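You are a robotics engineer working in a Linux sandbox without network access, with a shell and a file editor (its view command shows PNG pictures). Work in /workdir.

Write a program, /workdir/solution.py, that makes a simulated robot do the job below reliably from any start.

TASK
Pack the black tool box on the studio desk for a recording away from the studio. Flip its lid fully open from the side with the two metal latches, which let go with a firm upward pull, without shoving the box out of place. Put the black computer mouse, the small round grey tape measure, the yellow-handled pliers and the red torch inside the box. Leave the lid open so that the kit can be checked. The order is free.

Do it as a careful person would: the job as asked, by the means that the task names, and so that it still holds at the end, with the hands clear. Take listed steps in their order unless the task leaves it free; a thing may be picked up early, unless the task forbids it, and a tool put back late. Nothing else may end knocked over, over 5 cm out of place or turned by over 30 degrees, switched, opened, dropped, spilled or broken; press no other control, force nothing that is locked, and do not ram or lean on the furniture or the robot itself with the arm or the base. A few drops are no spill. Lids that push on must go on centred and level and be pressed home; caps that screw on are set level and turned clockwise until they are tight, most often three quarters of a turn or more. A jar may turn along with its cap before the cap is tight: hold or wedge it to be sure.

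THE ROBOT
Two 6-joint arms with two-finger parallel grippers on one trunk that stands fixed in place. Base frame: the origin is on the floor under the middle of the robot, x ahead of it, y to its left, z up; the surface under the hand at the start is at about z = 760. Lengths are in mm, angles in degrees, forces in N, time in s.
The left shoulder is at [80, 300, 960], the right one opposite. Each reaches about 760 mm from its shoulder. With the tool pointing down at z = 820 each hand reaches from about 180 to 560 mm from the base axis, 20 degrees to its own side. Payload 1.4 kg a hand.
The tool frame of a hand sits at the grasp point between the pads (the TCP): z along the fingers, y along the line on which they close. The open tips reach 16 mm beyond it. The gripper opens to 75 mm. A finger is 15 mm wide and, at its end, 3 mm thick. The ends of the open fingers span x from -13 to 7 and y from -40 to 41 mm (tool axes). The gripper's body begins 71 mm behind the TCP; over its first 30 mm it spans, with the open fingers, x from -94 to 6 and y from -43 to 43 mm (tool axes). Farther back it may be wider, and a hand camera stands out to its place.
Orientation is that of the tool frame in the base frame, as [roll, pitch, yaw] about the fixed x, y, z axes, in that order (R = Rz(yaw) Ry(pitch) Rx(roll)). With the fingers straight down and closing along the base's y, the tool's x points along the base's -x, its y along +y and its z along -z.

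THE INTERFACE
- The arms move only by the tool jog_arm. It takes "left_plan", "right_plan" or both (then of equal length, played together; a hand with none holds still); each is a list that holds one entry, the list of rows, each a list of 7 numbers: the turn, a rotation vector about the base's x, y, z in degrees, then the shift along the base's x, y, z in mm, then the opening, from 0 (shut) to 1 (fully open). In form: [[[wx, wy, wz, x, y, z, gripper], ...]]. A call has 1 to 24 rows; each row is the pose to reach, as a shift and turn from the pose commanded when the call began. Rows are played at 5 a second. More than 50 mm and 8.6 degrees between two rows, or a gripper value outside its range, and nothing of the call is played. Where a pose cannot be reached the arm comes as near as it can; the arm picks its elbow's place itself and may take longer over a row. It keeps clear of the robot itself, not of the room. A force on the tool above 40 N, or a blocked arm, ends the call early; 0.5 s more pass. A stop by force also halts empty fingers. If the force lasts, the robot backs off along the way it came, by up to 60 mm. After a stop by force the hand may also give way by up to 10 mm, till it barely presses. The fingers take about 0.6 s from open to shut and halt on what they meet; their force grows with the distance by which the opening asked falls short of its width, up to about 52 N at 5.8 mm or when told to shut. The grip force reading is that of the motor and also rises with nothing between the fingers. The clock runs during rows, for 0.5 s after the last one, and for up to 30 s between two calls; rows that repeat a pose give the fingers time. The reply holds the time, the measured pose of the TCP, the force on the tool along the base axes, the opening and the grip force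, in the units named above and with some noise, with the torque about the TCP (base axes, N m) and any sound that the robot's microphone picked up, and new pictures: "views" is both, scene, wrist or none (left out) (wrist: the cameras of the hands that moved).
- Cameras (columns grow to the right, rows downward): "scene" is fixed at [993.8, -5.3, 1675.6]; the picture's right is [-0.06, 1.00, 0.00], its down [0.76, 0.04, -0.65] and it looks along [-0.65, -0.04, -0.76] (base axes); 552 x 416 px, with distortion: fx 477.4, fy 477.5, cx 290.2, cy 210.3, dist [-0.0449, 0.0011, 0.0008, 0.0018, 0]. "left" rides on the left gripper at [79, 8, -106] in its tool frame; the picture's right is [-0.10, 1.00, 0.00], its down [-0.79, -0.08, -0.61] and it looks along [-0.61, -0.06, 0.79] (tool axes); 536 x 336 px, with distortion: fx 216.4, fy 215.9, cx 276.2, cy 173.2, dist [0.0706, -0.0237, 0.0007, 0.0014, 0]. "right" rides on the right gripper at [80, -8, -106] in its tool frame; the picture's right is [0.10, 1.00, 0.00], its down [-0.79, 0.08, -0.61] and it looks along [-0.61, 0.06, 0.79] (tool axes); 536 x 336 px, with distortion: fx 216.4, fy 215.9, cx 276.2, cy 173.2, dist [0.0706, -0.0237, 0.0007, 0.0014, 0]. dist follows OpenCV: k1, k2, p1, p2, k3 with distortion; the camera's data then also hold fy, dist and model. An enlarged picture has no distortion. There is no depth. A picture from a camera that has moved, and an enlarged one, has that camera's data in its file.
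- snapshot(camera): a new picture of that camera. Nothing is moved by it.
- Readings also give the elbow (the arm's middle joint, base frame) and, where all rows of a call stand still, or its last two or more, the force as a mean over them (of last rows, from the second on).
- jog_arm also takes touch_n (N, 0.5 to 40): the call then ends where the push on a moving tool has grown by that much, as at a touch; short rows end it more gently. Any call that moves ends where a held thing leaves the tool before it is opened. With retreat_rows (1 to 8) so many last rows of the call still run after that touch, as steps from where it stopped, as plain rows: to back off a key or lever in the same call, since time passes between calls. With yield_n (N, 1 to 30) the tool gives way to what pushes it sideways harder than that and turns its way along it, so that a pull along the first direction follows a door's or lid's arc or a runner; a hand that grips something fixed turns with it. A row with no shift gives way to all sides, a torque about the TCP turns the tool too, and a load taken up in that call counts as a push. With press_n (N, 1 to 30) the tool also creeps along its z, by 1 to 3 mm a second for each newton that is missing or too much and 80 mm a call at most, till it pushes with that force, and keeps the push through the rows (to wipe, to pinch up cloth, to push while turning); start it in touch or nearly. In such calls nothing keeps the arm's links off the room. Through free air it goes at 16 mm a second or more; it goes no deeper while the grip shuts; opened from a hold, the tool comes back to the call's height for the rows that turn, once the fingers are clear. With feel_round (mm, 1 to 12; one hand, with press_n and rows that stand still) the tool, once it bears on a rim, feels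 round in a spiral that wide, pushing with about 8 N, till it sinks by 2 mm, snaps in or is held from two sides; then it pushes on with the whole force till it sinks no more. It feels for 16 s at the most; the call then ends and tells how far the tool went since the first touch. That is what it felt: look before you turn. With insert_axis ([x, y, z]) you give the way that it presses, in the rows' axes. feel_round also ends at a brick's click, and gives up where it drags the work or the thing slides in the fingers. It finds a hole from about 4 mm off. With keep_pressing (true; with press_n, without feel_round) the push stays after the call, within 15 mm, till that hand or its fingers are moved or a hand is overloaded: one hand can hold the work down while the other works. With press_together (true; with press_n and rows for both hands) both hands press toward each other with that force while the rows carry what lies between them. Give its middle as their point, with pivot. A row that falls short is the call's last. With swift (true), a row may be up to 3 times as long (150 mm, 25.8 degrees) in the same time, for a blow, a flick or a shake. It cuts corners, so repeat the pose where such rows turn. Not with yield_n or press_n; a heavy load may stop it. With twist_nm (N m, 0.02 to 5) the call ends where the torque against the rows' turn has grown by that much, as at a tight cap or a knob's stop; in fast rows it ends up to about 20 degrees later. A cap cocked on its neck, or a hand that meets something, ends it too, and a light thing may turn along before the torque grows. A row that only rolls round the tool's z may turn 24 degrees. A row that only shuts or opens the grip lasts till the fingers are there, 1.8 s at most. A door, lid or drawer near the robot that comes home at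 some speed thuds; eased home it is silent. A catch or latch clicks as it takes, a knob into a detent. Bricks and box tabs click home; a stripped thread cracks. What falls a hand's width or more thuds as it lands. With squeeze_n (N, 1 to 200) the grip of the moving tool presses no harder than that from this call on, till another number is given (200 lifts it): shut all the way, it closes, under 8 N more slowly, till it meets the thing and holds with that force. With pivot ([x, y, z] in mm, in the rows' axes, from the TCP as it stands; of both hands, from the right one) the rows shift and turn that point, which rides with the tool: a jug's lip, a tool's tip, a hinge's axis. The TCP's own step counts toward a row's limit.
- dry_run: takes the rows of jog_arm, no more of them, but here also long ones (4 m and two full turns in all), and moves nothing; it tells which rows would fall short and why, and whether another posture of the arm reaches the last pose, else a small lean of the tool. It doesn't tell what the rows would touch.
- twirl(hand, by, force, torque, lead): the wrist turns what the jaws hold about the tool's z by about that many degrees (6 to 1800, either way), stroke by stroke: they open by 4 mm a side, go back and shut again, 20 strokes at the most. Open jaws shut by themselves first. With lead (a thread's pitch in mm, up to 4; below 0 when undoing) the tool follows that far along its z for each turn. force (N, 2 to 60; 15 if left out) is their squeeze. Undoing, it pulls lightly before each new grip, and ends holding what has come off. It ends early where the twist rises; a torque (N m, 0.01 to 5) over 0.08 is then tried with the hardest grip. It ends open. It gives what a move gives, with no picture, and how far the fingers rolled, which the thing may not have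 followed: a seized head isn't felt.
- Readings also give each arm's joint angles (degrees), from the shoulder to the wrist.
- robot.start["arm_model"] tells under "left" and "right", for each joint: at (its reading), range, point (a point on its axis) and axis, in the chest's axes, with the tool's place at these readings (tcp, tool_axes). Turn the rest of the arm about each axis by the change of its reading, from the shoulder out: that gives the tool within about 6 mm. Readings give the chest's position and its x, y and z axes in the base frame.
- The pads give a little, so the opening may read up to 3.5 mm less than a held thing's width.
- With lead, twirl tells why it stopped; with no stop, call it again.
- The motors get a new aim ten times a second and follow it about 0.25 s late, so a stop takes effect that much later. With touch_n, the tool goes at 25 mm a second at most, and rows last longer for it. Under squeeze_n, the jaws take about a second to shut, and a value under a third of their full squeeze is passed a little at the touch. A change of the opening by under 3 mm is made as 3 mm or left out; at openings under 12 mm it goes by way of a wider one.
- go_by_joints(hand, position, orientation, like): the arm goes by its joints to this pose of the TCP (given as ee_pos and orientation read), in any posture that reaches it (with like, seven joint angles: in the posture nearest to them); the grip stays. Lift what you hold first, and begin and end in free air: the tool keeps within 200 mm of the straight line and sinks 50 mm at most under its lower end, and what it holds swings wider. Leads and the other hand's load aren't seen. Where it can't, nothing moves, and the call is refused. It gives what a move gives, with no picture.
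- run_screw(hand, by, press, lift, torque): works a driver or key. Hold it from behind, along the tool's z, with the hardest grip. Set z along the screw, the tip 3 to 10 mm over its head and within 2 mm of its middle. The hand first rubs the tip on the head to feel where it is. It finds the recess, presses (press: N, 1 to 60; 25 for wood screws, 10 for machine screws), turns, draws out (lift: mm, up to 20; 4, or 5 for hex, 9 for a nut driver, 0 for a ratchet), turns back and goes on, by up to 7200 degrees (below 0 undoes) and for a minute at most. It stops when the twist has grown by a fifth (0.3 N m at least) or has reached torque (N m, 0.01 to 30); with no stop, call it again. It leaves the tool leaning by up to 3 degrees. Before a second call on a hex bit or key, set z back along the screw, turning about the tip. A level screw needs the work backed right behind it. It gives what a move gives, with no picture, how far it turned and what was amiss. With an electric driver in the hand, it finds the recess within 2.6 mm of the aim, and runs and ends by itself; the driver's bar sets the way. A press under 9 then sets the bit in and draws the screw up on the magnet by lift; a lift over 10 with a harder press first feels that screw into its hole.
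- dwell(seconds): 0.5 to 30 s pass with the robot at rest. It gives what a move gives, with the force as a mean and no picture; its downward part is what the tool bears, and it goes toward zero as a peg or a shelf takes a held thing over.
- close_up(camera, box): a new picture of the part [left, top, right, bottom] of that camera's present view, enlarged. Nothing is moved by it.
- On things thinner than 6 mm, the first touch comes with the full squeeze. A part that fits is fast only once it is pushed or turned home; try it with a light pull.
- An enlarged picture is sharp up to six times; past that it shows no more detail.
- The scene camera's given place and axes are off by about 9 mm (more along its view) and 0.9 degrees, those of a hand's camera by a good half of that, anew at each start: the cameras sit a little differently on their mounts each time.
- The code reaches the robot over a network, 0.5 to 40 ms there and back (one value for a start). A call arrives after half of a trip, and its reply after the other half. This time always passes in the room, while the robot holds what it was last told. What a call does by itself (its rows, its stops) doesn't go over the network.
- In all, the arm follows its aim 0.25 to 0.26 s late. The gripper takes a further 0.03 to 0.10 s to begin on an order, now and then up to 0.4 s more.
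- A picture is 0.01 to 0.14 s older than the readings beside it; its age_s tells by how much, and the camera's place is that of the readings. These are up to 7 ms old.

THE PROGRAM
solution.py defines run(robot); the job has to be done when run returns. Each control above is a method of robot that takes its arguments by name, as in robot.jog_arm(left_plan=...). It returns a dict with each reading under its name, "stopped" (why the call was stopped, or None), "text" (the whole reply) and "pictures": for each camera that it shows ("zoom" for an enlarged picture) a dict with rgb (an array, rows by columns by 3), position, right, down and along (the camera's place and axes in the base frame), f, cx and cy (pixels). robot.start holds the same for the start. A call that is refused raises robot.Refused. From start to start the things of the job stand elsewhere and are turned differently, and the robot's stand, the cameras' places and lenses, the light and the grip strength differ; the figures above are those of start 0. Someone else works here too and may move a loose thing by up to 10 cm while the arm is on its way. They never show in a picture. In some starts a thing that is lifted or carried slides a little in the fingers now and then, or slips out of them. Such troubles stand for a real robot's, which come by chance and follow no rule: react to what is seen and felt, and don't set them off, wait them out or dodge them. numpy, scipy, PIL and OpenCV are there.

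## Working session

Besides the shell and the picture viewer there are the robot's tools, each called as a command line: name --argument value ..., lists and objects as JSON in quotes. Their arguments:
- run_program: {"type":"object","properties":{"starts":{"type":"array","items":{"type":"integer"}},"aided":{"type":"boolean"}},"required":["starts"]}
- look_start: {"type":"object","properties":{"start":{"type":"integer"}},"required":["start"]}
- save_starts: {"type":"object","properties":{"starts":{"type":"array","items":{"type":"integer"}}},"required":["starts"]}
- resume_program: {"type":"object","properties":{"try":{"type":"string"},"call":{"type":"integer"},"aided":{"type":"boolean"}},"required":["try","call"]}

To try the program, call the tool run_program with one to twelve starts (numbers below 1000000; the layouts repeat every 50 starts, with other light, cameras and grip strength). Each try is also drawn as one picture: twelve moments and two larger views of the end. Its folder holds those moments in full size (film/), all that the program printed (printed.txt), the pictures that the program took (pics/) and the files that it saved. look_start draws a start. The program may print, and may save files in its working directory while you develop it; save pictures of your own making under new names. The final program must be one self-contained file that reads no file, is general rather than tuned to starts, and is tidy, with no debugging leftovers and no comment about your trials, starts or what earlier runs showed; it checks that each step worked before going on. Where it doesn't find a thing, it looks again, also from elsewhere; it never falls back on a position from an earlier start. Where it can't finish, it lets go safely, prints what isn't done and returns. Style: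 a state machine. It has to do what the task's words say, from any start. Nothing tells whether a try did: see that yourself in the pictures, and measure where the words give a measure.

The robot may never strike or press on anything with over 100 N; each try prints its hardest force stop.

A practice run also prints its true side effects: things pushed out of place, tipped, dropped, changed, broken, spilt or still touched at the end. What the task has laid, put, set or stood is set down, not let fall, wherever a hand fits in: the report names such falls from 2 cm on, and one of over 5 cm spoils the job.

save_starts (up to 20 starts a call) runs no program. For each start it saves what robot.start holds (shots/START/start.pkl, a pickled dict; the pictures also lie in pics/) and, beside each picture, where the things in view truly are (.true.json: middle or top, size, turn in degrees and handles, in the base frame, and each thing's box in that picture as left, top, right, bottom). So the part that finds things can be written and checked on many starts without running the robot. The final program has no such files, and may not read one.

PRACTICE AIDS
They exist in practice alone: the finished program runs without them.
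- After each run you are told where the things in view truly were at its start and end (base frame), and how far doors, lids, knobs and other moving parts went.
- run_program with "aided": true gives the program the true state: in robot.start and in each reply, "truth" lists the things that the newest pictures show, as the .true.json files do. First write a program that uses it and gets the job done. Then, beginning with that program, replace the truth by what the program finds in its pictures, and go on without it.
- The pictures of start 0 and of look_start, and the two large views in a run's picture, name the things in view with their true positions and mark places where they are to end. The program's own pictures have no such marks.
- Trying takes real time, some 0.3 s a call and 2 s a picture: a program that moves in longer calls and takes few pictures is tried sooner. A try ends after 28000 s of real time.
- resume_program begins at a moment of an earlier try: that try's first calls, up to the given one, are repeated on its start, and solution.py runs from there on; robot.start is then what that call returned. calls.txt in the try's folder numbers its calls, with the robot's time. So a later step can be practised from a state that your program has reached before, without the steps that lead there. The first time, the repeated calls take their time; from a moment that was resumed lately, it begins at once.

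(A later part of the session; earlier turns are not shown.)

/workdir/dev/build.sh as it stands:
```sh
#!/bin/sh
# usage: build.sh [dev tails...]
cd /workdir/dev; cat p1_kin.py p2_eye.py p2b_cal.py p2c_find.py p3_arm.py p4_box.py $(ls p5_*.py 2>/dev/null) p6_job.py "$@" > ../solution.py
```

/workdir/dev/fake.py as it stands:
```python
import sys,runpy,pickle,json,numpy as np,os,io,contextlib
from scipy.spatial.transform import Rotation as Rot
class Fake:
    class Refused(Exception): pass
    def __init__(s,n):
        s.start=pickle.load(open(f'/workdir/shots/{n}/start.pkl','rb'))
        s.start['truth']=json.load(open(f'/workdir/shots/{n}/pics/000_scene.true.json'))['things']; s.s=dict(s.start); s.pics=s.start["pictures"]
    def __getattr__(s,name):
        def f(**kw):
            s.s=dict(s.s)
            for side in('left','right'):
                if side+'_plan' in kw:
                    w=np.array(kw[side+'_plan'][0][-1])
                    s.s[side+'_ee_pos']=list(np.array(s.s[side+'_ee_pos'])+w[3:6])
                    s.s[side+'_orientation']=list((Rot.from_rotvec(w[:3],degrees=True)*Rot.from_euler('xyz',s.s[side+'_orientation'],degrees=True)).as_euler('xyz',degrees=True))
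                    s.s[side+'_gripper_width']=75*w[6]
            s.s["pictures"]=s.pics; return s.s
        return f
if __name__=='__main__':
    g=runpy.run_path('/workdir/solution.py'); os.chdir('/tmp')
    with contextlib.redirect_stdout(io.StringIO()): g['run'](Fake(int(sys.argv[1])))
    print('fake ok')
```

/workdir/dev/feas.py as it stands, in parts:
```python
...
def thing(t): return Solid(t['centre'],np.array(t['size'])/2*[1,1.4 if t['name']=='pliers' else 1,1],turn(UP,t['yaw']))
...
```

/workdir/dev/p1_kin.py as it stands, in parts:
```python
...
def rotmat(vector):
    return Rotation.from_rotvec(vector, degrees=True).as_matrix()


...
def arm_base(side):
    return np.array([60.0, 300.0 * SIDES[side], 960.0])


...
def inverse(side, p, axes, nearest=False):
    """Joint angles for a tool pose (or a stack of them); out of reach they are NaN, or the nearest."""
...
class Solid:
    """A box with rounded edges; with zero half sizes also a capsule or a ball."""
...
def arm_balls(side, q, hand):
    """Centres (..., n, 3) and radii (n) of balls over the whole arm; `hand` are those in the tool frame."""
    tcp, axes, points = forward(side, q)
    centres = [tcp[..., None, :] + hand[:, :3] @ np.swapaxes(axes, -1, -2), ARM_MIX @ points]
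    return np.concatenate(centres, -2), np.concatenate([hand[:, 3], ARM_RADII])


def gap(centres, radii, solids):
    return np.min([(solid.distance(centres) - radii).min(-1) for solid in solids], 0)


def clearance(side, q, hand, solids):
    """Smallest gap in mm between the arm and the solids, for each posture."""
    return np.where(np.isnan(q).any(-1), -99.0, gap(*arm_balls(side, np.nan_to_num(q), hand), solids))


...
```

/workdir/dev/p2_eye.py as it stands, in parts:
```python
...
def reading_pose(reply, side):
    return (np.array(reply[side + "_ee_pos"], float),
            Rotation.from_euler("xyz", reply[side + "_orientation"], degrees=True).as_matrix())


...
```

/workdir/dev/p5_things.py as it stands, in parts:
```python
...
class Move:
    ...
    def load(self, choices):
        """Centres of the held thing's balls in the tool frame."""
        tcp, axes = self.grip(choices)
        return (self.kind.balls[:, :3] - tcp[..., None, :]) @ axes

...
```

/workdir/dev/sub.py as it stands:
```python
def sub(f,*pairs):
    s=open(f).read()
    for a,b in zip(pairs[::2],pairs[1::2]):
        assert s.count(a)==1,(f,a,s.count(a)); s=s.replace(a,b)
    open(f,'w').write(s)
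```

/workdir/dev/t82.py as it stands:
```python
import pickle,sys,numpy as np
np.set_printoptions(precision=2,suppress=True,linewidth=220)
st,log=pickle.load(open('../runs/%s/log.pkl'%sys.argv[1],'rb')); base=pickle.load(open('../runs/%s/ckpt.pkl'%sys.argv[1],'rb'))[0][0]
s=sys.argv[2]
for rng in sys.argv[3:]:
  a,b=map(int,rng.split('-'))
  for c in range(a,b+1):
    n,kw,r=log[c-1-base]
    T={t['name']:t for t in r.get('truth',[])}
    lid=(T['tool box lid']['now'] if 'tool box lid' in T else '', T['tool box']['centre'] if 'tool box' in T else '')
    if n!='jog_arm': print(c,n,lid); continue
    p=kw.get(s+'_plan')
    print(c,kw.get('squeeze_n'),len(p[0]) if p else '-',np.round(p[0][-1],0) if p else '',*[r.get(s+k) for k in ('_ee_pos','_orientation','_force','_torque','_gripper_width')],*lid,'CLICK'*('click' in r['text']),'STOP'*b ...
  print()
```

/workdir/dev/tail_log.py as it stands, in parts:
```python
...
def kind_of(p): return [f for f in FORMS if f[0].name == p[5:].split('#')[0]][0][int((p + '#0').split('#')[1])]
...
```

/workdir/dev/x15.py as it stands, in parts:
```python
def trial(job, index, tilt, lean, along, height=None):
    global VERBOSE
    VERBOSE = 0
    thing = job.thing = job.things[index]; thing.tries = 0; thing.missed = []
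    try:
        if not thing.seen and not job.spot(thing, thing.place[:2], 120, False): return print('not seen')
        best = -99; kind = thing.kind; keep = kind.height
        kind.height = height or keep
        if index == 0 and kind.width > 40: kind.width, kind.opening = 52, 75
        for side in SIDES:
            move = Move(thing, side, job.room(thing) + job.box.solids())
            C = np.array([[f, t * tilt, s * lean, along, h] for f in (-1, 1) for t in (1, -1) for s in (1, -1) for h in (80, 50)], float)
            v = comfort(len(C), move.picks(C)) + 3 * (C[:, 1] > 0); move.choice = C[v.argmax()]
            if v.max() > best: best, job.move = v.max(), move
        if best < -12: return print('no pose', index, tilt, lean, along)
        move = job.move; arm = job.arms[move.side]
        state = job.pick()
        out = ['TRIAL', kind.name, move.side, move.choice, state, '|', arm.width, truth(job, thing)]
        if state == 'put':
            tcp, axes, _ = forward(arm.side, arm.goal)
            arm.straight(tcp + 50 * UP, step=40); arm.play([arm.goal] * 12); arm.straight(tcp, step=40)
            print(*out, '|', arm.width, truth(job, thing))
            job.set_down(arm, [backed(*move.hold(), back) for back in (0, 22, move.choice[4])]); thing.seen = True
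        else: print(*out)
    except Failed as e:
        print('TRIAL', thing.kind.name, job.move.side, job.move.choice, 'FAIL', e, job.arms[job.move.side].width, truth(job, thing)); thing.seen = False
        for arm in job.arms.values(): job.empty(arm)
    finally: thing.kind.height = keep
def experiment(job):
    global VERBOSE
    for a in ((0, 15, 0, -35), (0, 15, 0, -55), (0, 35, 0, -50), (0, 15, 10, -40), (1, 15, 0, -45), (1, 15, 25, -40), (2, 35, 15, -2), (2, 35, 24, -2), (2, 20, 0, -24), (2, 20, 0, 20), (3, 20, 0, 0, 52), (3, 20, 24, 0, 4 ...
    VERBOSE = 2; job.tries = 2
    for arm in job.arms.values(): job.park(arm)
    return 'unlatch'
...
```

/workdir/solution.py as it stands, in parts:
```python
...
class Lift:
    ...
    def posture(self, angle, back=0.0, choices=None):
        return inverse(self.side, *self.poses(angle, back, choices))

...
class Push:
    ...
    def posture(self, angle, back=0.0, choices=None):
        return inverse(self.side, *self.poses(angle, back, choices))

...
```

```bash
cd /workdir/dev; export OMP_NUM_THREADS=1 OPENBLAS_NUM_THREADS=1; cat > /tmp/e3.py <<'EOF'
import sys; sys.path.insert(0,'/workdir/dev')
from sub import sub
sub('p1_kin.py',
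'''    """Smallest gap in mm between the arm and the solids, for each posture."""
    return np.where(np.isnan(q).any(-1), -99.0, gap(*arm_balls(side, np.nan_to_num(q), hand), solids))
''','''    """Smallest gap in mm between the arm and the solids, or the hand and its own shoulder, for each posture."""
    centres, radii = arm_balls(side, np.nan_to_num(q), hand)
    shoulder = gap(centres[..., :len(hand), :], hand[:, 3], [Solid(arm_base(side), radius=66)])
    return np.where(np.isnan(q).any(-1), -99.0, np.minimum(gap(centres, radii, solids), shoulder))
''')
sub('x15.py','''thing.tries = 0; thing.missed = []
''','''thing.tries = 0; thing.missed = []; keep = thing.kind.height
''','''        if index == 0 and kind.width > 40: kind.width, kind.opening = 52, 75
''','',
'(0, 15, 0, -35), (0, 15, 0, -55), (0, 35, 0, -50), (0, 15, 10, -40), (1, 15, 0, -45), (1, 15, 25, -40), (2, 35, 15, -2), (2, 35, 24, -2), (2, 20, 0, -24), (2, 20, 0, 20), (3, 20, 0, 0, 52), (3, 20, 24, 0, 44)',
'(2, 35, 15, -2), (2, 35, 24, -2), (2, 20, 0, -26), (2, 20, 0, 22), (0, 15, 0, -60), (0, 35, 0, -50), (0, 15, 10, -40), (1, 15, 0, -45), (1, 15, 25, -55), (3, 20, 0, 0, 52), (3, 20, 24, 0, 44)')
EOF
python3 /tmp/e3.py; ./build.sh state.py tail_log.py x15.py; python3 -m py_compile ../solution.py
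```

```text
(no output)
```

resume_program --try "036_start16" --call 48 --aided true

```text
start 16: the program ran to its end; ended at 605 s after 298 calls; force stops 0; side effects: none; picture: runs/062_start16/film.png
truly, at the start (base frame, mm): tool box lid middle [521.0, 53.0, 927.0], turned to -0.0 degrees (shut 0.0, open 105.0); computer mouse middle [575.0, -288.0, 779.0], turned -112.0 degrees; tool box middle [522.0, 53.0, 821.0], turned -93.0 degrees; tape measure middle [283.0, 50.0, 793.0], turned 47.0 degrees; pliers middle [321.0, -333.0, 768.0], turned 122.0 degrees; torch middle [298.0, -154.0, 782.0], turned -164.0 degrees; tumbler middle [540.0, -460.0, 806.0], turned -90.0 degrees; notepad middle [430.0, 480.0, 764.0], turned -90.0 degrees; mug middle [570.0, -580.0, 807.0], turned -30.0 degrees; controller stop key middle [720.0, -302.0, 794.0], slid to -0.0 (shut 0.0, open 3.0); controller undo key middle [720.0, -336.0, 794.0], slid to -0.0 (shut 0.0, open 3.0); controller play key middle [720.0, -268.0, 794.0], slid to -0.0 (shut 0.0, open 3.0); controller bounce key middle [720.0, -370.0, 794.0], slid to -0.0 (shut 0.0, open 3.0); controller record key middle [720.0, -234.0, 794.0], slid to -0.0 (shut 0.0, open 3.0); controller arm key middle [720.0, -200.0, 794.0], slid to -0.0 (shut 0.0, open 3.0); water bottle middle [640.0, 440.0, 866.0], turned -90.0 degrees
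truly, at the end (base frame, mm): tool box lid middle [532.0, 56.0, 931.0], turned to 2.4 degrees (shut 0.0, open 105.0); computer mouse middle [575.0, -288.0, 779.0], turned -112.0 degrees; tool box middle [531.0, 56.0, 822.0], turned -91.0 degrees; tape measure middle [269.0, 67.0, 793.0], turned 44.0 degrees; pliers middle [329.0, -338.0, 768.0], turned 119.0 degrees
truly, parts that move: tool box lid turns from 0 (shut) to 105 (open) degrees: -0 at the start, -0 to 11.2 on the way, 2.4 at the end; controller stop key slides from 0 (shut) to 3 (open) mm: -0 at the start, -0 to -0 on the way, -0 at the end; controller undo key slides from 0 (shut) to 3 (open) mm: -0 at the start, -0 to -0 on the way, -0 at the end; controller play key slides from 0 (shut) to 3 (open) mm: -0 at the start, -0 to -0 on the way, -0 at the end; controller bounce key slides from 0 (shut) to 3 (open) mm: -0 at the start, -0 to -0 on the way, -0 at the end; controller record key slides from 0 (shut) to 3 (open) mm: -0 at the start, -0 to -0 on the way, -0 at the end; controller arm key slides from 0 (shut) to 3 (open) mm: -0 at the start, -0 to -0 on the way, -0 at the end; interface monitor knob turns from 0 (shut) to 270 (open) degrees: 67.5 at the start, 67.5 to 67.5 on the way, 67.5 at the end
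ther arm; short by 6.0 mm and 0.0 degrees)
234 blow 1 width 22.2 | lid 0.1 z 0 7 box [ 9.  37.3] 1.0
bar left 22.2 miss [  6.4  12.1 -10.9]
  pull 7 angle 7.8 22.2
  pull 8.5 angle 8.4 22.2
  pull 9.5 angle 8.5 22.2
249 tested True [43.2 -7.  -0.1] | lid -0.0 z 1 1 box [ 6.9 40.2] 0.0
bar left 22.2 miss [-2.7  4.1 -4.3]
262 ready 36.22 [-2.7 -2.6  0.2] [-0.1  0.1  0.3] | lid 0.1 z 28 33 box [-7.9 -4.2] 1.0
  call 263 STOP row 3 (left hand): the held thing left the tool
264 blow 1 width 0.0 | lid 2.4 z 1 9 box [-8.5 22.8] 2.0
unlatch: the carry bar is not in the hand
== 265 recover t 397
  anchor left [11.2 -5.9 12.5] [-1.6 -4.3  0. ]
  adrift left [-9.8  6.4 -9.2]
  adrift right [ 1.1 -2.2  5.2]
box fit [26.8  5.   1.4] 1.05 0.37 0
== 276 choose t 416
torch Packing right [  0.5   6.9   3.1 -40.1  90.   48.   21.4  27.1 -77.2  10.3  26.7] 16.84 fall 3.75
== 277 choose t 416
== 278 find t 416
  spot 2 False mouse [124.9 -41.6  72. ] 0.34 true z [ 0. 38.] tilt 0 [-175.7  -95.9 -117.7]
  spot 3 False mouse [ 2.  -7.8 -9.9] 0.35 true z [ 0. 38.] tilt 0 [ -52.7 -129.7  -35.8]
  spot 4 False mouse [  1.5  -7.7 348.8] 0.38 true z [ 0. 38.] tilt 0 [ -52.3 -129.8  -34.5]
  spot 2 False mouse [-19.2 -13.  -10.2] 0.43 true z [ 0. 38.] tilt 0 [ -31.5 -124.5  -35.4]
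  spot 3 False mouse [141.1 247.9  91.8] 0.35 true z [ 0. 38.] tilt 0 [ 168.1  -25.4 -137.5]
  spot 4 False mouse [-19.6 -13.  -10.8] 0.38 true z [ 0. 38.] tilt 0 [ -31.2 -124.5  -34.9]
  spot 2 False mouse [  66.4 -219.6  280.4] 0.37 true z [ 0. 38.] tilt 0 [-117.1   82.1   33.9]
  spot 3 False mouse [  67.6 -203.2  285.6] 0.37 true z [ 0. 38.] tilt 0 [-118.4   65.7   28.7]
  spot 4 False mouse [  75.8 -208.4   96.5] 0.4 true z [ 0. 38.] tilt 0 [-126.6   70.9 -142.2]
== 313 choose t 500
mouse Packing right [ 0.2 40.2  3.4 -0.5 89.8  8.7  2.2 18.4 66.5 40.2  3.5] 19.17 fall 0.05
== 314 choose t 500
pliers Packing right [  0.3 -15.9   2.7  -4.7  90.   54.2 -24.9   5.7 -86.3 -15.9   3.5] 13.26 fall 0.3
== 315 choose t 500
tape measure Packing left [ -0.5  17.9   0.7  -0.1  89.8  40.2 -13.2   0.8 -89.5  17.9  10.7] 22.26 fall 1.33
== 316 choose t 500
== 317 unlatch t 500
lift left 18 [  0.4 -12.5   9.7  35.3   2. ] 14 Flick [ -1.8  -7.8   1.5 -72.7] 7
bar left 22.2 miss [-1.4 -0.1  0.9]
  pull 7 angle 14.1 22.2
330 tested False [61.4 -1.7  1.7] | lid 2.5 z 1 10 box [ 3.2 51. ] 2.0
339 set back [5.9 1.5 1.4] latched False | lid 2.4 z 1 9 box [-3.  9.] 2.0
box fit [3.6 0.2 0.7] 1.39 0.38 0.19
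== 345 choose t 602
```

```bash
cd /workdir; sed -n 1,40p runs/062_start16/printed.txt | cut -c1-230; cat /tmp/a.txt
```

```text
== 48 experiment t 85
no pose 2 35 15 -2
no pose 2 35 24 -2
TRIAL mouse left [ -1. -20.   0. -26.  50.] find | 75.0 true z [ 0. 38.] tilt 0 
not seen
TRIAL pliers right [  1.  15.   0. -60.  80.] put | 54.6 true z [78. 94.] tilt 0  | 54.6 true z [79. 97.] tilt 1 
  call 112 STOP row 6 (right hand): the held thing left the tool
TRIAL pliers right [  1.  35.   0. -50.  80.] FAIL the pliers has slipped 0.0 true z [-2. 17.] tilt 1 
TRIAL pliers right [  1.  15.  10. -40.  80.] put | 52.8 true z [76. 92.] tilt 0  | 52.8 true z [77. 94.] tilt 1 
no pose 1 15 0 -45
no pose 1 15 25 -55
TRIAL tape measure left [ 1. 20.  0.  0. 80.] find | 75.0 true z [ 0. 67.] tilt 1 
TRIAL tape measure right [ 1. 20. 24.  0. 50.] put | 31.9 true z [ 35. 111.] tilt 22  | 31.9 true z [ 37. 113.] tilt 22 
== 202 unlatch t 281
lift left 18 [  0.1 -10.6   9.1  32.3  -0.2] 15 Flick [  1.9   6.5  18.8 -86.3] 0
bar left 22.0 miss [ 0.4 -1.3 -4.3]
  pull 7 angle 2.3 22.2
  pull 8.5 angle 4.6 22.2
  pull 9.5 angle 4.9 22.2
218 tested True [ 52.8 -14.6   0. ] | lid -0.0 z 1 1 box [13.9 43.4] -1.0
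bar left 22.2 miss [-1.7  4.  -5. ]
232 ready 35.04 [-0.4  0.  -1.7] [0.2 0.7 1.2] | lid 0.1 z 26 30 box [-9.  -1.2] 0.0
  call 233 left  SHORT (row 2: the arm would meet the other arm; short by 6.0 mm and 0.0 degrees)
234 blow 1 width 22.2 | lid 0.1 z 0 7 box [ 9.  37.3] 1.0
bar left 22.2 miss [  6.4  12.1 -10.9]
  pull 7 angle 7.8 22.2
  pull 8.5 angle 8.4 22.2
  pull 9.5 angle 8.5 22.2
249 tested True [43.2 -7.  -0.1] | lid -0.0 z 1 1 box [ 6.9 40.2] 0.0
bar left 22.2 miss [-2.7  4.1 -4.3]
262 ready 36.22 [-2.7 -2.6  0.2] [-0.1  0.1  0.3] | lid 0.1 z 28 33 box [-7.9 -4.2] 1.0
  call 263 STOP row 3 (left hand): the held thing left the tool
264 blow 1 width 0.0 | lid 2.4 z 1 9 box [-8.5 22.8] 2.0
unlatch: the carry bar is not in the hand
== 265 recover t 397
  anchor left [11.2 -5.9 12.5] [-1.6 -4.3  0. ]
  adrift left [-9.8  6.4 -9.2]
  adrift right [ 1.1 -2.2  5.2]
box fit [26.8  5.   1.4] 1.05 0.37 0
== 276 choose t 416
20 B ta':r12 m17> | [K 17 8 lid14] to':r-17 m5 f34 s36 | mo':r10 m16> | mo':r-5 m11 f34 s61 | ta':r-7 m13 f38 s18 | pl''':r13 m10> | pl''':l-30 m5 f38 s28 |   192s
10 B [K 16 8 lid13] ta':l-12 m6 f33 s10 | to'':l-29 m5 f42 s40 | pl''''':l-56 m8 f55 s7 | mo''''':r17 m18> | mo''''':l-38 m5 f45 s26 |   253s
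28 B [K 15 8 lid11] to:r-2 m11 f32 s45 | mo:r-4 m6 f19 s31 | ta':l18 m18> | ta':r-4 m15 f37 s5 | pl''':r-39 m6 f48 s51 |   118s
 7 B [K 17 8 lid14] mo:r-3 m10 f32 s34 | ta:r-1 m11 f30 s7 | pl':r-15 m7 f35 s6 | to':l-18 m5 f35 s43 |   122s
13 B [K 17 8 lid14] pl:r1 m9 f25 s36 | to:r1 m11 f29 s51 | mo:r4 m12 f26 s44 | ta:r5 m11 f24 s30 |   84s
21 B [K 16 8 lid12] mo':r-13 m5 f32 s56 | ta':r-8 m7 f33 s30 | to''':r-28 m5 f43 s44 | pl''''':r-65 m4 f57 s38 |   169s
24 B ta':l16 m18> | [K 17 8 lid14] mo:r-2 m12 f33 s60 | ta':r-3 m11 f35 s10 | to'':r-15 m5 f35 s65 | pl''':r17 m17> | pl''':l-25 m5 f37 s30 |   240s
32 B [K 17 8 lid15] mo:r3 m12 f25 s43 | ta:l0 m12 f25 s12 | pl':r-19 m8 f40 s36 | to':l8 m10> | to':l-4 m12 f32 s37 |   189s
39 B [K 16 8 lid13] mo:r-6 m9 f33 s60 | ta':r-7 m10 f33 s7 | to'':r-26 m6 f44 s47 | pl''''':r-60 m5 f58 s41 |   162s
```

```bash
cd /workdir/dev; python3 t82.py 062_start16 left 207-234 | cut -c1-250;  python3 t82.py 062_start16 left 322-331 | cut -c1-250
```

```text
207 None 1 [-1. -1.  0. -1. -1.  8.  1.] [517.0, 56.6, 995.7] [-168.7, -12.1, -93.4] [-5.1, 2.2, -2.1] [-0.02, -0.03, 0.05] 49.9 -0.0 [522.0, 53.0, 821.0]  
208 200 8 [  1.   1.   0.   6.  -5. -38.   1.] [523.3, 50.2, 969.0] [-168.2, -12.3, -93.6] [2.0, 0.1, 1.3] [-0.03, 0.03, -0.08] 49.9 -0.0 [522.0, 53.0, 821.0]  
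209 200 3 [ 1.  1.  0. -3.  3. -9.  0.] [522.6, 50.8, 964.5] [-168.8, -11.9, -93.4] [-1.9, 2.1, 0.7] [0.0, 0.03, -0.07] 27.9 -0.0 [522.0, 53.0, 822.0]  
210 2 5 [0. 0. 0. 0. 0. 0. 0.] [521.2, 50.8, 963.7] [-169.2, -11.7, -93.3] [-6.2, 2.5, 0.0] [-0.09, -0.05, -0.06] 22.4 -0.0 [522.0, 53.0, 822.0]  
211 200 3 [0. 0. 0. 0. 0. 0. 0.] [521.3, 50.9, 963.9] [-169.2, -11.7, -93.3] [-1.9, 0.9, 1.5] [-0.01, 0.03, -0.01] 22.0 -0.0 [522.0, 53.0, 822.0]  
212 18 5 [-4.  0. -0. 13. -8. 45.  0.] [528.0, 50.7, 967.4] [-173.5, -11.6, -92.3] [-14.3, 4.9, -13.2] [-0.3, -0.53, -0.01] 22.2 0.0 [527.0, 51.0, 822.0]  
213 18 5 [-3. -5. -1. 21. -8. 15.  0.] [564.8, 35.2, 973.2] [-165.7, -14.5, -95.4] [-9.1, 3.3, -14.1] [-0.62, -1.27, -0.07] 22.2 0.0 [561.0, 37.0, 822.0]  
214 18 5 [-1.  0. -0. -0.  0.  3.  0.] [567.5, 34.5, 973.9] [-165.1, -14.9, -95.6] [-4.0, -0.4, -12.3] [-0.49, -1.28, 0.03] 22.2 0.0 [564.0, 36.0, 822.0]  
215 18 2 [ 0. -5. -0. 19. -9. -4.  0.] [563.8, 35.7, 951.8] [-168.2, -13.4, -95.1] [5.8, -2.1, -7.8] [-0.2, -0.05, 0.02] 22.2 0.0 [566.0, 36.0, 822.0]  
216 18 4 [  7.   8.   3. -11.  26. -42.   0.] [571.7, 35.6, 976.1] [-163.6, -14.1, -95.8] [3.7, -3.2, -0.8] [0.08, -0.21, -0.15] 22.2 -0.0 [566.0, 37.0, 822.0]  
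217 18 3 [-0.  0.  0.  0.  0.  0.  0.] [569.2, 37.0, 971.0] [-164.7, -13.7, -95.4] [-3.0, -0.5, -4.8] [-0.04, -0.17, -0.2] 22.2 -0.0 [565.0, 38.0, 822.0]  
218 snapshot (-0.0, [565.0, 38.0, 822.0])
219 200 2 [ -3.  -4.  -2.   6. -18.   7.   0.] [571.0, 33.2, 972.2] [-163.9, -13.9, -96.0] [-4.2, 1.8, -4.8] [-0.15, 0.2, -0.22] 22.2 -0.0 [567.0, 38.0, 822.0]  
220 200 24 [  3.   4.   2. -46.  16.  -7.   0.] [542.9, 45.6, 968.5] [-164.5, -12.2, -93.5] [10.3, -3.4, -0.3] [-0.01, -0.16, -0.03] 22.2 -0.0 [547.0, 49.0, 822.0]  
221 200 2 [  1.   1.  -0. -14.   4.  -0.   0.] [534.4, 48.9, 968.2] [-164.9, -12.2, -93.0] [9.9, -4.1, -0.3] [-0.18, -0.47, 0.1] 22.2 -0.0 [539.0, 52.0, 822.0]  
222 200 2 [ 0.  1. -0. -8.  2. -0.  0.] [524.8, 52.3, 967.6] [-166.2, -11.5, -92.6] [2.7, -0.8, -4.1] [-0.2, -0.46, 0.14] 22.2 -0.0 [529.0, 56.0, 822.0]  
223 200 2 [-1. -5.  2. 25. -4.  3.  0.] [527.3, 52.1, 968.2] [-165.6, -11.6, -92.5] [6.5, -1.8, 0.1] [-0.12, 0.13, -0.11] 22.2 -0.0 [529.0, 56.0, 822.0]  
224 200 6 [-0.  3. -1.  0.  2. -7.  1.] [525.3, 52.9, 969.5] [-167.8, -11.8, -92.5] [-7.6, 2.6, -2.4] [0.01, -0.05, 0.07] 50.2 -0.0 [529.0, 56.0, 822.0]  
225 200 3 [ 1.  1.  0. -3.  3. -9.  0.] [526.2, 53.4, 966.0] [-168.4, -11.5, -92.3] [-2.8, 1.1, -0.5] [0.05, 0.05, 0.03] 28.2 -0.0 [529.0, 56.0, 822.0]  
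226 2 5 [  3.   3.   0.  -8.   7. -22.   0.] [529.0, 54.3, 963.4] [-168.3, -11.1, -92.1] [1.2, -1.1, 6.5] [0.06, -0.01, 0.06] 22.4 -0.0 [529.0, 56.0, 822.0]  
227 200 3 [0. 0. 0. 0. 0. 0. 0.] [529.0, 54.3, 963.4] [-168.3, -11.1, -92.1] [4.5, -1.7, 6.7] [0.26, 0.11, 0.01] 22.2 -0.0 [529.0, 56.0, 822.0]  
228 200 12 [-12. -16.  -2.  18. -30. 142.   0.] [521.5, 54.8, 993.3] [-169.3, -10.3, -93.1] [-6.6, 3.0, -19.5] [-0.15, -0.16, 0.01] 22.2 0.1 [519.0, 63.0, 845.0]  
229 200 2 [-0. -1. -0. -0. -1.  4.  0.] [522.5, 54.1, 998.2] [-168.8, -10.4, -93.3] [14.5, -4.7, -10.0] [-0.09, -0.03, 0.05] 22.2 0.1 [521.0, 62.0, 849.0]  
230 40 -  [522.5, 53.7, 997.7] [-168.8, -10.4, -93.3] [6.8, -2.0, -11.7] [-0.13, -0.1, 0.01] 22.2 0.1 [521.0, 62.0, 849.0]  
231 40 -  [522.4, 53.4, 997.5] [-168.9, -10.4, -93.3] [5.9, -1.5, -12.0] [-0.17, -0.12, 0.01] 22.2 0.1 [521.0, 62.0, 849.0]  
232 snapshot (0.1, [521.0, 62.0, 849.0])
233 None 4 [  5.   9.   0.  23.   3. -86.   0.] [568.1, 35.3, 984.6] [-164.4, -18.1, -95.8] [-1.5, 3.7, 2.2] [0.13, -0.12, 0.01] 22.2 0.1 [559.0, 43.0, 825.0]  
234 snapshot (0.1, [559.0, 43.0, 825.0])

322 200 9 [  0.  -1.   0.   7.  -5. -25.   1.] [545.9, 57.6, 972.6] [-167.2, -14.0, -92.7] [-5.6, 4.4, 0.6] [0.02, 0.03, -0.11] 49.9 2.2 [545.0, 61.0, 822.0]  
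323 200 3 [  1.   1.   0.  -3.   3. -10.   0.] [546.1, 58.5, 970.0] [-167.2, -13.6, -92.6] [2.2, -0.4, 4.7] [0.05, 0.11, -0.05] 27.9 2.2 [545.0, 61.0, 822.0]  
324 2 5 [0. 0. 0. 0. 0. 0. 0.] [546.4, 58.3, 969.8] [-167.0, -13.7, -92.6] [2.2, 0.3, 4.8] [0.05, 0.02, 0.02] 22.7 2.3 [545.0, 61.0, 822.0]  
325 200 3 [0. 0. 0. 0. 0. 0. 0.] [546.6, 58.3, 970.0] [-167.2, -13.7, -92.2] [2.1, 0.5, 4.3] [-0.04, -0.19, 0.16] 22.2 2.4 [545.0, 61.0, 822.0]  
326 18 6 [-6. -3. -0. 18. -9. 49.  0.] [576.1, 48.6, 994.6] [-163.3, -16.6, -93.5] [-10.0, 2.8, -8.1] [-0.41, -0.89, -0.03] 22.2 4.7 [563.0, 52.0, 822.0]  
327 10 2 [-3. -8.  0. 20. -8. 27.  0.] [576.4, 49.0, 974.9] [-165.5, -15.6, -93.0] [3.0, -1.0, -8.0] [0.02, 0.11, -0.09] 21.8 11.2 [563.0, 52.0, 822.0]  
328 10 4 [  8.   9.   1.  -9.  19. -70.   0.] [578.2, 49.2, 986.4] [-163.4, -15.8, -93.8] [-7.8, 2.2, 0.5] [-0.24, -0.74, 0.16] 22.4 2.4 [568.0, 51.0, 822.0]  
329 10 3 [0. 0. 0. 0. 0. 0. 0.] [581.7, 48.5, 976.8] [-163.5, -15.5, -94.0] [-9.2, 1.7, -2.4] [-0.4, -1.0, 0.15] 22.2 2.5 [573.0, 50.0, 822.0]  
330 snapshot (2.5, [573.0, 50.0, 822.0])
331 18 2 [ -3.  -4.  -1.   8. -15.  18.   0.] [583.2, 44.3, 979.0] [-162.8, -15.8, -94.6] [0.0, 0.8, -1.1] [-0.14, -0.24, 0.06] 22.2 2.5 [574.0, 49.0, 822.0]  
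```

```bash
cd /workdir/dev; export OMP_NUM_THREADS=1 OPENBLAS_NUM_THREADS=1; cat > t98.py <<'EOF'
# joints read and joints commanded (integrated from the rows)
from off import *
run,s=sys.argv[1:3]; a,b=map(int,sys.argv[3].split('-'))
st,log=pickle.load(open('../runs/%s/log.pkl'%run,'rb')); ck=pickle.load(open('../runs/%s/ckpt.pkl'%run,'rb')); base=ck[0][0]
class U(pickle.Unpickler):
    def persistent_load(s,p): return globals()[p[6:]] if p.startswith('class:') else kind_of(p) if p.startswith('kind:') else None
n0,_,blob,*_=[c for c in ck if c[0]<a][-1]; job=U(io.BytesIO(blob)).load()[0]; aim=job.arms[s].aim; print('cal',job.arms[s].calibration.values[:6])
for c in range(n0+1,b+1):
    n,kw,r=log[c-1-base]
    if n!='jog_arm': continue
    p=kw.get(s+'_plan')
    if p: w=np.array(p[0][-1]); aim=(aim[0]+w[3:6],rotmat(w[:3])@aim[1])
    if r['stopped']: aim=reading_pose(r,s)
    if c>=a: print(c,'read',np.array(r[s+'_joint angles']),'q',inverse(s,*reading_pose(r,s),nearest=True),'cmd',inverse(s,*aim,nearest=True),np.round(aim[0]),'STOP'*bool(r['stopped']),r['t'])
EOF
python3 t98.py 062_start16 left 209-224; python3 - <<'EOF'
import pickle
st=pickle.load(open('/workdir/shots/0/start.pkl','rb'))
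for j in st['arm_model']['left']['joints'] if isinstance(st['arm_model']['left'],dict) and 'joints' in st['arm_model']['left'] else [st['arm_model']['left']]: print(j)
EOF
```

```text
cal [1.6 0.6 0.1 2.1 0.5 1.7]
209 read [ 21.5  42.6   0.   53.8  69.2  82.4 110.2] q [ -21.4   42.6   53.8   69.2   -7.6 -110.2] cmd [ -21.6   43.    55.1   69.    -7.2 -110.2] [519.  52. 953.]  310.6
210 read [ 21.5  42.7   0.   53.6  69.7  82.5 110.3] q [ -21.5   42.7   53.7   69.6   -7.5 -110.3] cmd [ -21.6   43.    55.1   69.    -7.2 -110.2] [519.  52. 953.]  312.5
211 read [ 21.5  42.7   0.   53.6  69.7  82.5 110.3] q [ -21.5   42.7   53.6   69.7   -7.5 -110.2] cmd [ -21.6   43.    55.1   69.    -7.2 -110.2] [519.  52. 953.]  313.6
212 read [ 20.9  52.8   0.   34.   83.3  81.2 110. ] q [ -20.9   52.6   34.3   83.1   -8.8 -110. ] cmd [ -20.7   52.2   29.7   84.2  -11.5 -110. ] [532.  43. 998.]  315.2
213 read [ 20.7  60.2   0.   20.9  81.1  80.3 108.6] q [ -20.7   60.    21.2   80.9   -9.7 -108.7] cmd [ -20.3   58.7   15.5   86.2  -12.8 -109.3] [ 553.   35. 1012.]  316.7
214 read [ 20.6  60.3   0.   20.7  80.5  80.  108.5] q [ -20.6   60.2   20.9   80.3  -10.  -108.6] cmd [ -20.    58.5   15.6   86.1  -13.9 -108.9] [ 553.   35. 1015.]  318.2
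215 read [ 20.8  65.1   0.   15.3  84.4  80.6 108.4] q [ -20.8   65.4   14.6   84.8   -9.4 -108.3] cmd [ -20.8   57.5   20.    77.9  -11.6 -108.6] [ 573.   26. 1011.]  319.2
216 read [ 20.7  59.7   0.   21.6  79.1  81.2 108.5] q [ -20.7   59.6   21.7   79.    -8.8 -108.4] cmd [ -19.8   63.2   14.1   87.6   -7.5 -108.9] [562.  53. 969.]  320.5
217 read [ 20.7  59.7   0.   22.3  79.4  81.4 108.5] q [ -20.7   59.6   22.6   79.3   -8.7 -108.5] cmd [ -19.8   63.2   14.1   87.6   -7.5 -108.9] [562.  53. 969.]  321.6
219 read [ 20.9  60.1   0.   21.6  78.9  81.3 108.4] q [ -21.    60.3   21.2   79.2   -8.7 -108.4] cmd [ -20.8   58.9   22.9   79.    -9.  -108.4] [568.  35. 976.]  322.6
220 read [ 21.5  44.    0.   51.5  65.9  83.6 110.8] q [ -21.5   44.    51.6   65.8   -6.4 -110.8] cmd [ -21.6   42.6   52.5   70.3   -7.2 -110.5] [522.  50. 970.]  327.9
221 read [ 21.6  41.4   0.   56.   64.4  83.7 111.2] q [ -21.6   41.2   56.3   64.2   -6.3 -111.2] cmd [ -21.8   40.    56.7   70.3   -7.2 -110.5] [508.  54. 969.]  328.8
222 read [ 21.7  39.8   0.   58.2  65.1  84.  111.4] q [ -21.7   39.8   58.3   65.    -6.  -111.4] cmd [ -22.    38.5   59.    70.3   -7.2 -110.5] [500.  55. 969.]  329.8
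223 read [ 21.7  39.7   0.   58.5  64.3  84.2 111.6] q [ -21.7   39.7   58.4   64.4   -5.9 -111.6] cmd [ -21.9   39.2   58.6   64.8   -5.7 -111.7] [525.  52. 971.]  330.7
224 read [ 21.3  41.8   0.   54.2  68.6  83.  111. ] q [ -21.3   41.8   54.3   68.5   -6.9 -111. ] cmd [ -21.1   42.6   53.9   69.    -7.7 -110.7] [525.  53. 965.]  332.4
{'at': [0.29, 7.86, 0.0, 118.25, 53.51, 90.42, -0.18], 'range': [[-148.0, 173.0], [-88.0, 118.0], [0.0, 0.0], [2.0, 175.0], [-88.0, 88.0], [2.0, 178.0], [-118.0, 118.0]], 'point': [[60.0, 300.0, -40.9], [80.0, 299.9, 0.0], [80.0, 299.9, 0.0], [116.1, 299.7, 261.5], [349.4, 298.5, 165.6], [389.4, 298.3, 91.9], [350.1, 298.8, 56.3]], 'axis': [[0.0, 0.0, -1.0], [0.0051, 1.0, 0.0], [0.0, 0.0, 0.0], [0.0051, 1.0, 0.0], [0.0051, 1.0, 0.0], [1.0, -0.0051, 0.0066], [-0.0067, -0.0073, 1.0]], 'slides': [False, False, False, False, False, False, False], 'tcp': [307.0, 300.1, -75.0], 'tool_axes': [[-0.9999, 0.0083, -0.0066], [0.0083, 0.9999, 0.0074], [0.0067, 0.0073, -1.0]]}
```

```bash
cd /workdir/dev; ls -t t8*.py t9*.py | head -14 | tr '\n' ' '; for f in t90.py t91.py t89.py; do echo "--- $f"; cat $f | cut -c1-420; done; cat /tmp/a.txt | tail -1
```

```text
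t98.py t97.py t96.py t95.py t94.py t93.py t92.py t91.py t90.py t89.py t88.py t87.py t86.py t85.py --- t90.py
from t85 import *
W=17
for n in (16,2,27,35,22,9,31):
  g=Rig(mkjob(n)); lin(g); print(n,g.lift.side,g.lift.choice,type(g.blow).__name__,g.blow.choice,round(g.blow.value))
  if not g.flick: continue
  A=np.array
  for name,h,s in (('old0',[(0,-20,0),(0,-36,0)],[(18,93),(-42,75)]),('pump',[(-18,35,18),(-3,-110,9),(0,-15,0)],[(-14,-77),(58,33),(-20,126)]),('pump2',[(-18,35,12),(-3,-110,6),(0,-15,0)],[(-10,-77),(42,45),(-25,115)])):
    h=A([h],float); s=A([[(-2,-52)]+s],float); R=evalA(g,h,s); Q=evalA(g,h,s,2.0)
    big=size(g,g.lift.side,g.hq,A([[g.h((0,0),W)]+[g.h(r[:2],W,r[2]) for r in h[0]]])),size(g,g.blow.side,g.sq,A([[g.s_(r) for r in s[0]]]))
    print('  ',name,np.round(R['m50'][0],2).tolist(),'tilt %.0f ye %.0f'%(R['tilt'].max(),R['ye'].mean()),'| shut %.1f phi %.0f ymax %.0f ye %.0f st %.0f'%(Q['shut'].max(),Q['phi'].max(),Q['ymax'].max(),Q['ye'].mean(),Q['st'].max()),np.round(np.ravel(big),2).tolist())
--- t91.py
from t86 import *
G=[Rig(mkjob(n)) for n in (16,2,27,9,35)]; seed=int(sys.argv[1])
h,s=[([(-18,35,12),(-3,-110,6),(0,-15,0)],[(-2,-52),(0,-77),(42,45),(-25,115)]),([(-25,38,8),(-12,-100,4),(0,-15,0)],[(-2,-52),(8,-77),(30,60),(-15,105)])][seed]
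t=time.time(); v,h,s=optimise(G,h,s,(12,12,4),(8,9),iters=20,n=80); print(round(v,2),h.tolist(),s.tolist(),round(time.time()-t))
for g in G:
    for R in both(g,h[None],s[None]): print('   ',rep(R,0),flush=True)
--- t89.py
from sim4 import *
W=-7; s0=[(-72,4),(70,0),(75,0)]; s1=[(88,0),(-58,12),(30,0),(75,0)]
cases={'old0':([((48,62),W),((-25,0),W),((0,4),2)],s0),
'old1':([((40,-65),W),((105,65),W),((-28,0),W),((0,4),2)],s1),
'70,90':([((70,90),W),((-30,0),W),((0,0),W)],s0),
'80,118':([((80,118),W),((-30,0),W),((0,0),W)],s0),
'new':([((30,25),W,13),((88,135),W,9),((-20,0),6,14),((0,5),6,10)],[(84,0),(-63,20),(40,-5),(75,0)]),
}
for n in (7,10,20):
  g=Rig(mkjob(n)); print(n)
  for tg in (2.5,.8,.01):
    pre=0; H=pad([[g.h((0,0),W)]+[g.h(*r) for r in h] for h,_ in cases.values()]); S=pad([[g.s_(x) for x in (g.blow.START,*s)] for _,s in cases.values()])
    R=sim(g,H,S,0,9,tgrip=tg); print('  tgrip',tg,dict(zip(cases,np.round(R['m50'],2).tolist())),R['slip'],R['ymax'])
39 B [K 16 8 lid13] mo:r-6 m9 f33 s60 | ta':r-7 m10 f33 s7 | to'':r-26 m6 f44 s47 | pl''''':r-60 m5 f58 s41 |   162s
```

```bash
cd /workdir/dev; for f in t85.py t86.py; do echo "--- $f"; cat $f | cut -c1-520; done
```

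```text
--- t85.py
from sim4 import *
def lin(g):
    if not hasattr(g,'L'):
        g.L=np.array([(g.h((20,0),0)-g.h((-20,0),0))/40,(g.h((0,20),0)-g.h((0,-20),0))/40,(g.h((0,0),0,5)-g.h((0,0),0,-5))/10]); g.W=g.h((0,0),10)/10
        g.LS=np.array([(g.s_((20,0))-g.s_((-20,0)))/40,(g.s_((0,20))-g.s_((0,-20)))/40])
    return g
SZ=-68
PERT=np.array([(0,0,30,.1,2.5,20),(-3,4,32,.115,3.2,24),(3,-4,27,.085,1.8,20),(-3,-4,29,.09,3,24)])
def size(g,side,q0,Q):
    tcp,ax,_=forward(side,q0+Q); return np.maximum(np.linalg.norm(np.diff(tcp,axis=1),axis=-1)/147,np.degrees(np.arccos(np.clip(((ax[:,1:]*ax[:,:-1]).sum((-1,-2))-1)/2,-1,1)))/25.3).max(1)
def evalA(g,h,s,release=9,pert=PERT,tail=True):
    """h (n,k,3) holder rows, s (n,k+1,2) striker start and rows"""
    lin(g); n,k=h.shape[:2]; P=len(pert); w0=17. if g.flick else -7.
    H=np.concatenate([np.zeros((n,1,3)),h],1)@g.L+w0*g.W; S=s@g.LS
    if tail: H=np.concatenate([H,np.tile(np.array([0,5-g.blow.HANG,6])@g.L+5*g.W,(n,1,1))],1); S=np.concatenate([S,np.tile(np.array(g.blow.CLEAR)@g.LS,(n,1,1))],1)
    big=np.maximum(size(g,g.lift.side,g.hq,H[:,:k+1]),size(g,g.blow.side,g.sq,S[:,:k+1]))
    H=np.repeat(H,P,0); S=np.repeat(S,P,0); p=np.tile(pert,(n,1)); S=S+(p[:,:2]@g.LS)[:,None]
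    R=sim(g,H,S,17.*g.flick,release,tgrip=p[:,4],TF=p[:,3],grip=p[:,2],slope=p[:,5:6]*g.flick,T=.2*k+.45)
    R={a:b.reshape(n,P) for a,b in R.items()}; R['big']=big[:,None]+0*R['m50']; return R
def cost(R):
    pen=np.maximum(R['ymax']-35,0)/40+np.maximum(-30-R['ymin'],0)/40+np.maximum(R['slip']-4,0)/6+np.maximum(R['tilt']-14,0)/20+np.maximum(-14-R['tiltn'],0)/20+np.maximum(R['big']-1,0)*5+np.maximum(R['z']-30,0)/50+np.maximum(R['N']-70,0)/30+np.maximum(SZ-R['sz'],0)/25
    v=R['m50']-pen; return (v.mean(1)+v.min(1))/2
def rep(R,i): return ' '.join('%s %s'%(k,np.round(v[i],2).tolist() if k=='m50' else np.round(v[i].min() if k in('ymin','tiltn','sz') else v[i].max(),2 if k in ('big','shut') else 0)) for k,v in R.items() if k not in('free','phie','tilte','ze','hz','hy'))
def optimise(G,h,s,sh,ss,iters=14,n=120,seed=0):
    rng=np.random.default_rng(seed); mu=np.r_[np.ravel(h),np.ravel(s)].astype(float); sd=np.r_[np.broadcast_to(sh,np.shape(h)).ravel(),np.broadcast_to(ss,np.shape(s)).ravel()].astype(float); nh=np.size(h); best=(-9,mu)
    for it in range(iters):
        X=mu+sd*rng.normal(size=(n,len(mu))); X[0]=mu; X[1]=best[1]; X[:,nh]=np.minimum(X[:,nh],-2) if G[0].flick else X[:,nh]
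        v=np.mean([cost(evalA(g,X[:,:nh].reshape(n,-1,3),X[:,nh:].reshape(n,-1,2))) for g in G],0); o=np.argsort(-v)[:n//8]
        if v[o[0]]>best[0]: best=(v[o[0]],X[o[0]])
        w=np.linspace(1,.3,len(o)); w/=w.sum(); new=w@X[o]; sd=.65*sd+.35*np.sqrt(w@(X[o]-mu)**2); mu=new
    x=np.round(best[1]); return best[0],x[:nh].reshape(-1,3),x[nh:].reshape(-1,2)
if __name__=='__main__':
    G=[Rig(mkjob(n)) for n in (16,2)]; seed=int(sys.argv[1])
    starts=[([(-46,-90,0),(0,31,12),(8,-16,8)],[(-4,-62),(19,78),(-39,106),(-62,3)]),
            ([(-40,42,11),(8,-83,3),(-2,50,-3)],[(-9,-50),(-11,-75),(28,64),(-20,151)]),
            ([(8,20,21),(-27,-100,0),(3,-10,-7)],[(-8,-60),(16,-60),(27,80),(-25,74)]),
            ([(0,-50,0),(20,80,8),(0,0,0)],[(-2,-52),(3,-70),(18,75),(-30,75)]),
            ([(-30,50,0),(-10,-80,0),(0,50,8)],[(-2,-62),(3,-62),(22,80),(-10,140)]),
            ([(-14,-100,2),(-10,30,12),(0,0,2)],[(-9,-62),(21,80),(11,151),(-33,75)])]
    for h,s in starts[seed::2]:
        t=time.time(); v,h,s=optimise(G,h,s,(25,30,7),(10,22),iters=16); print(round(v,2),h.tolist(),s.tolist(),round(time.time()-t))
        for g in G: print('   ',rep(evalA(g,h[None],s[None]),0),flush=True)
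--- t86.py
from t85 import *
def both(g,h,s):
    R=evalA(g,h,s); Q=evalA(g,h,s,2.5,PERT[:2]); return R,Q
def cost2(g,h,s):
    R,Q=both(g,h,s)
    v=cost(R)-np.maximum(R['st'].max(1)-105,0)/60-np.maximum(R['m50'].mean(1)-3.45,0)*.7
    pen=np.maximum(Q['shut']-.6,0)/4+np.maximum(abs(Q['ye'])-12,0)/50+np.maximum(Q['ymax']-45,0)/60+np.maximum(Q['phi']-28,0)/30+np.maximum(Q['st']-115,0)/100
    return v-pen.mean(1)-abs(h[:,:,2]).sum(1)/400
def optimise(G,h,s,sh,ss,iters=14,n=100,seed=0):
    rng=np.random.default_rng(seed); mu=np.r_[np.ravel(h),np.ravel(s)].astype(float); sd=np.r_[np.broadcast_to(sh,np.shape(h)).ravel(),np.broadcast_to(ss,np.shape(s)).ravel()].astype(float); nh=np.size(h); best=(-9,mu); sd[nh:nh+2]=0
    for it in range(iters):
        X=mu+sd*rng.normal(size=(n,len(mu))); X[0]=mu; X[1]=best[1]; X[:,-2]=np.minimum(X[:,-2],-12)
        v=np.mean([cost2(g,X[:,:nh].reshape(n,-1,3),X[:,nh:].reshape(n,-1,2)) for g in G],0); o=np.argsort(-v)[:n//8]
        if v[o[0]]>best[0]: best=(v[o[0]],X[o[0]])
        w=np.linspace(1,.3,len(o)); w/=w.sum(); new=w@X[o]; sd=.65*sd+.35*np.sqrt(w@(X[o]-mu)**2); mu=new
    x=np.round(best[1]); return best[0],x[:nh].reshape(-1,3),x[nh:].reshape(-1,2)
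if __name__=='__main__':
    G=[Rig(mkjob(n)) for n in (16,35,0)]; seed=int(sys.argv[1])
    starts=[([(-30,43,15),(8,-81,7),(-5,30,0)],[(-2,-52),(-8,-70),(35,65),(-15,125)]),
            ([(-10,45,8),(0,-85,4),(0,0,5)],[(-2,-52),(-2,-70),(25,70),(-20,110)])]
    for h,s in starts[seed::2]:
        t=time.time(); v,h,s=optimise(G,h,s,(16,18,5),(10,12),iters=22); print(round(v,2),h.tolist(),s.tolist(),round(time.time()-t))
        for g in G:
            for R in both(g,h[None],s[None]): print('   ',rep(R,0),flush=True)
```

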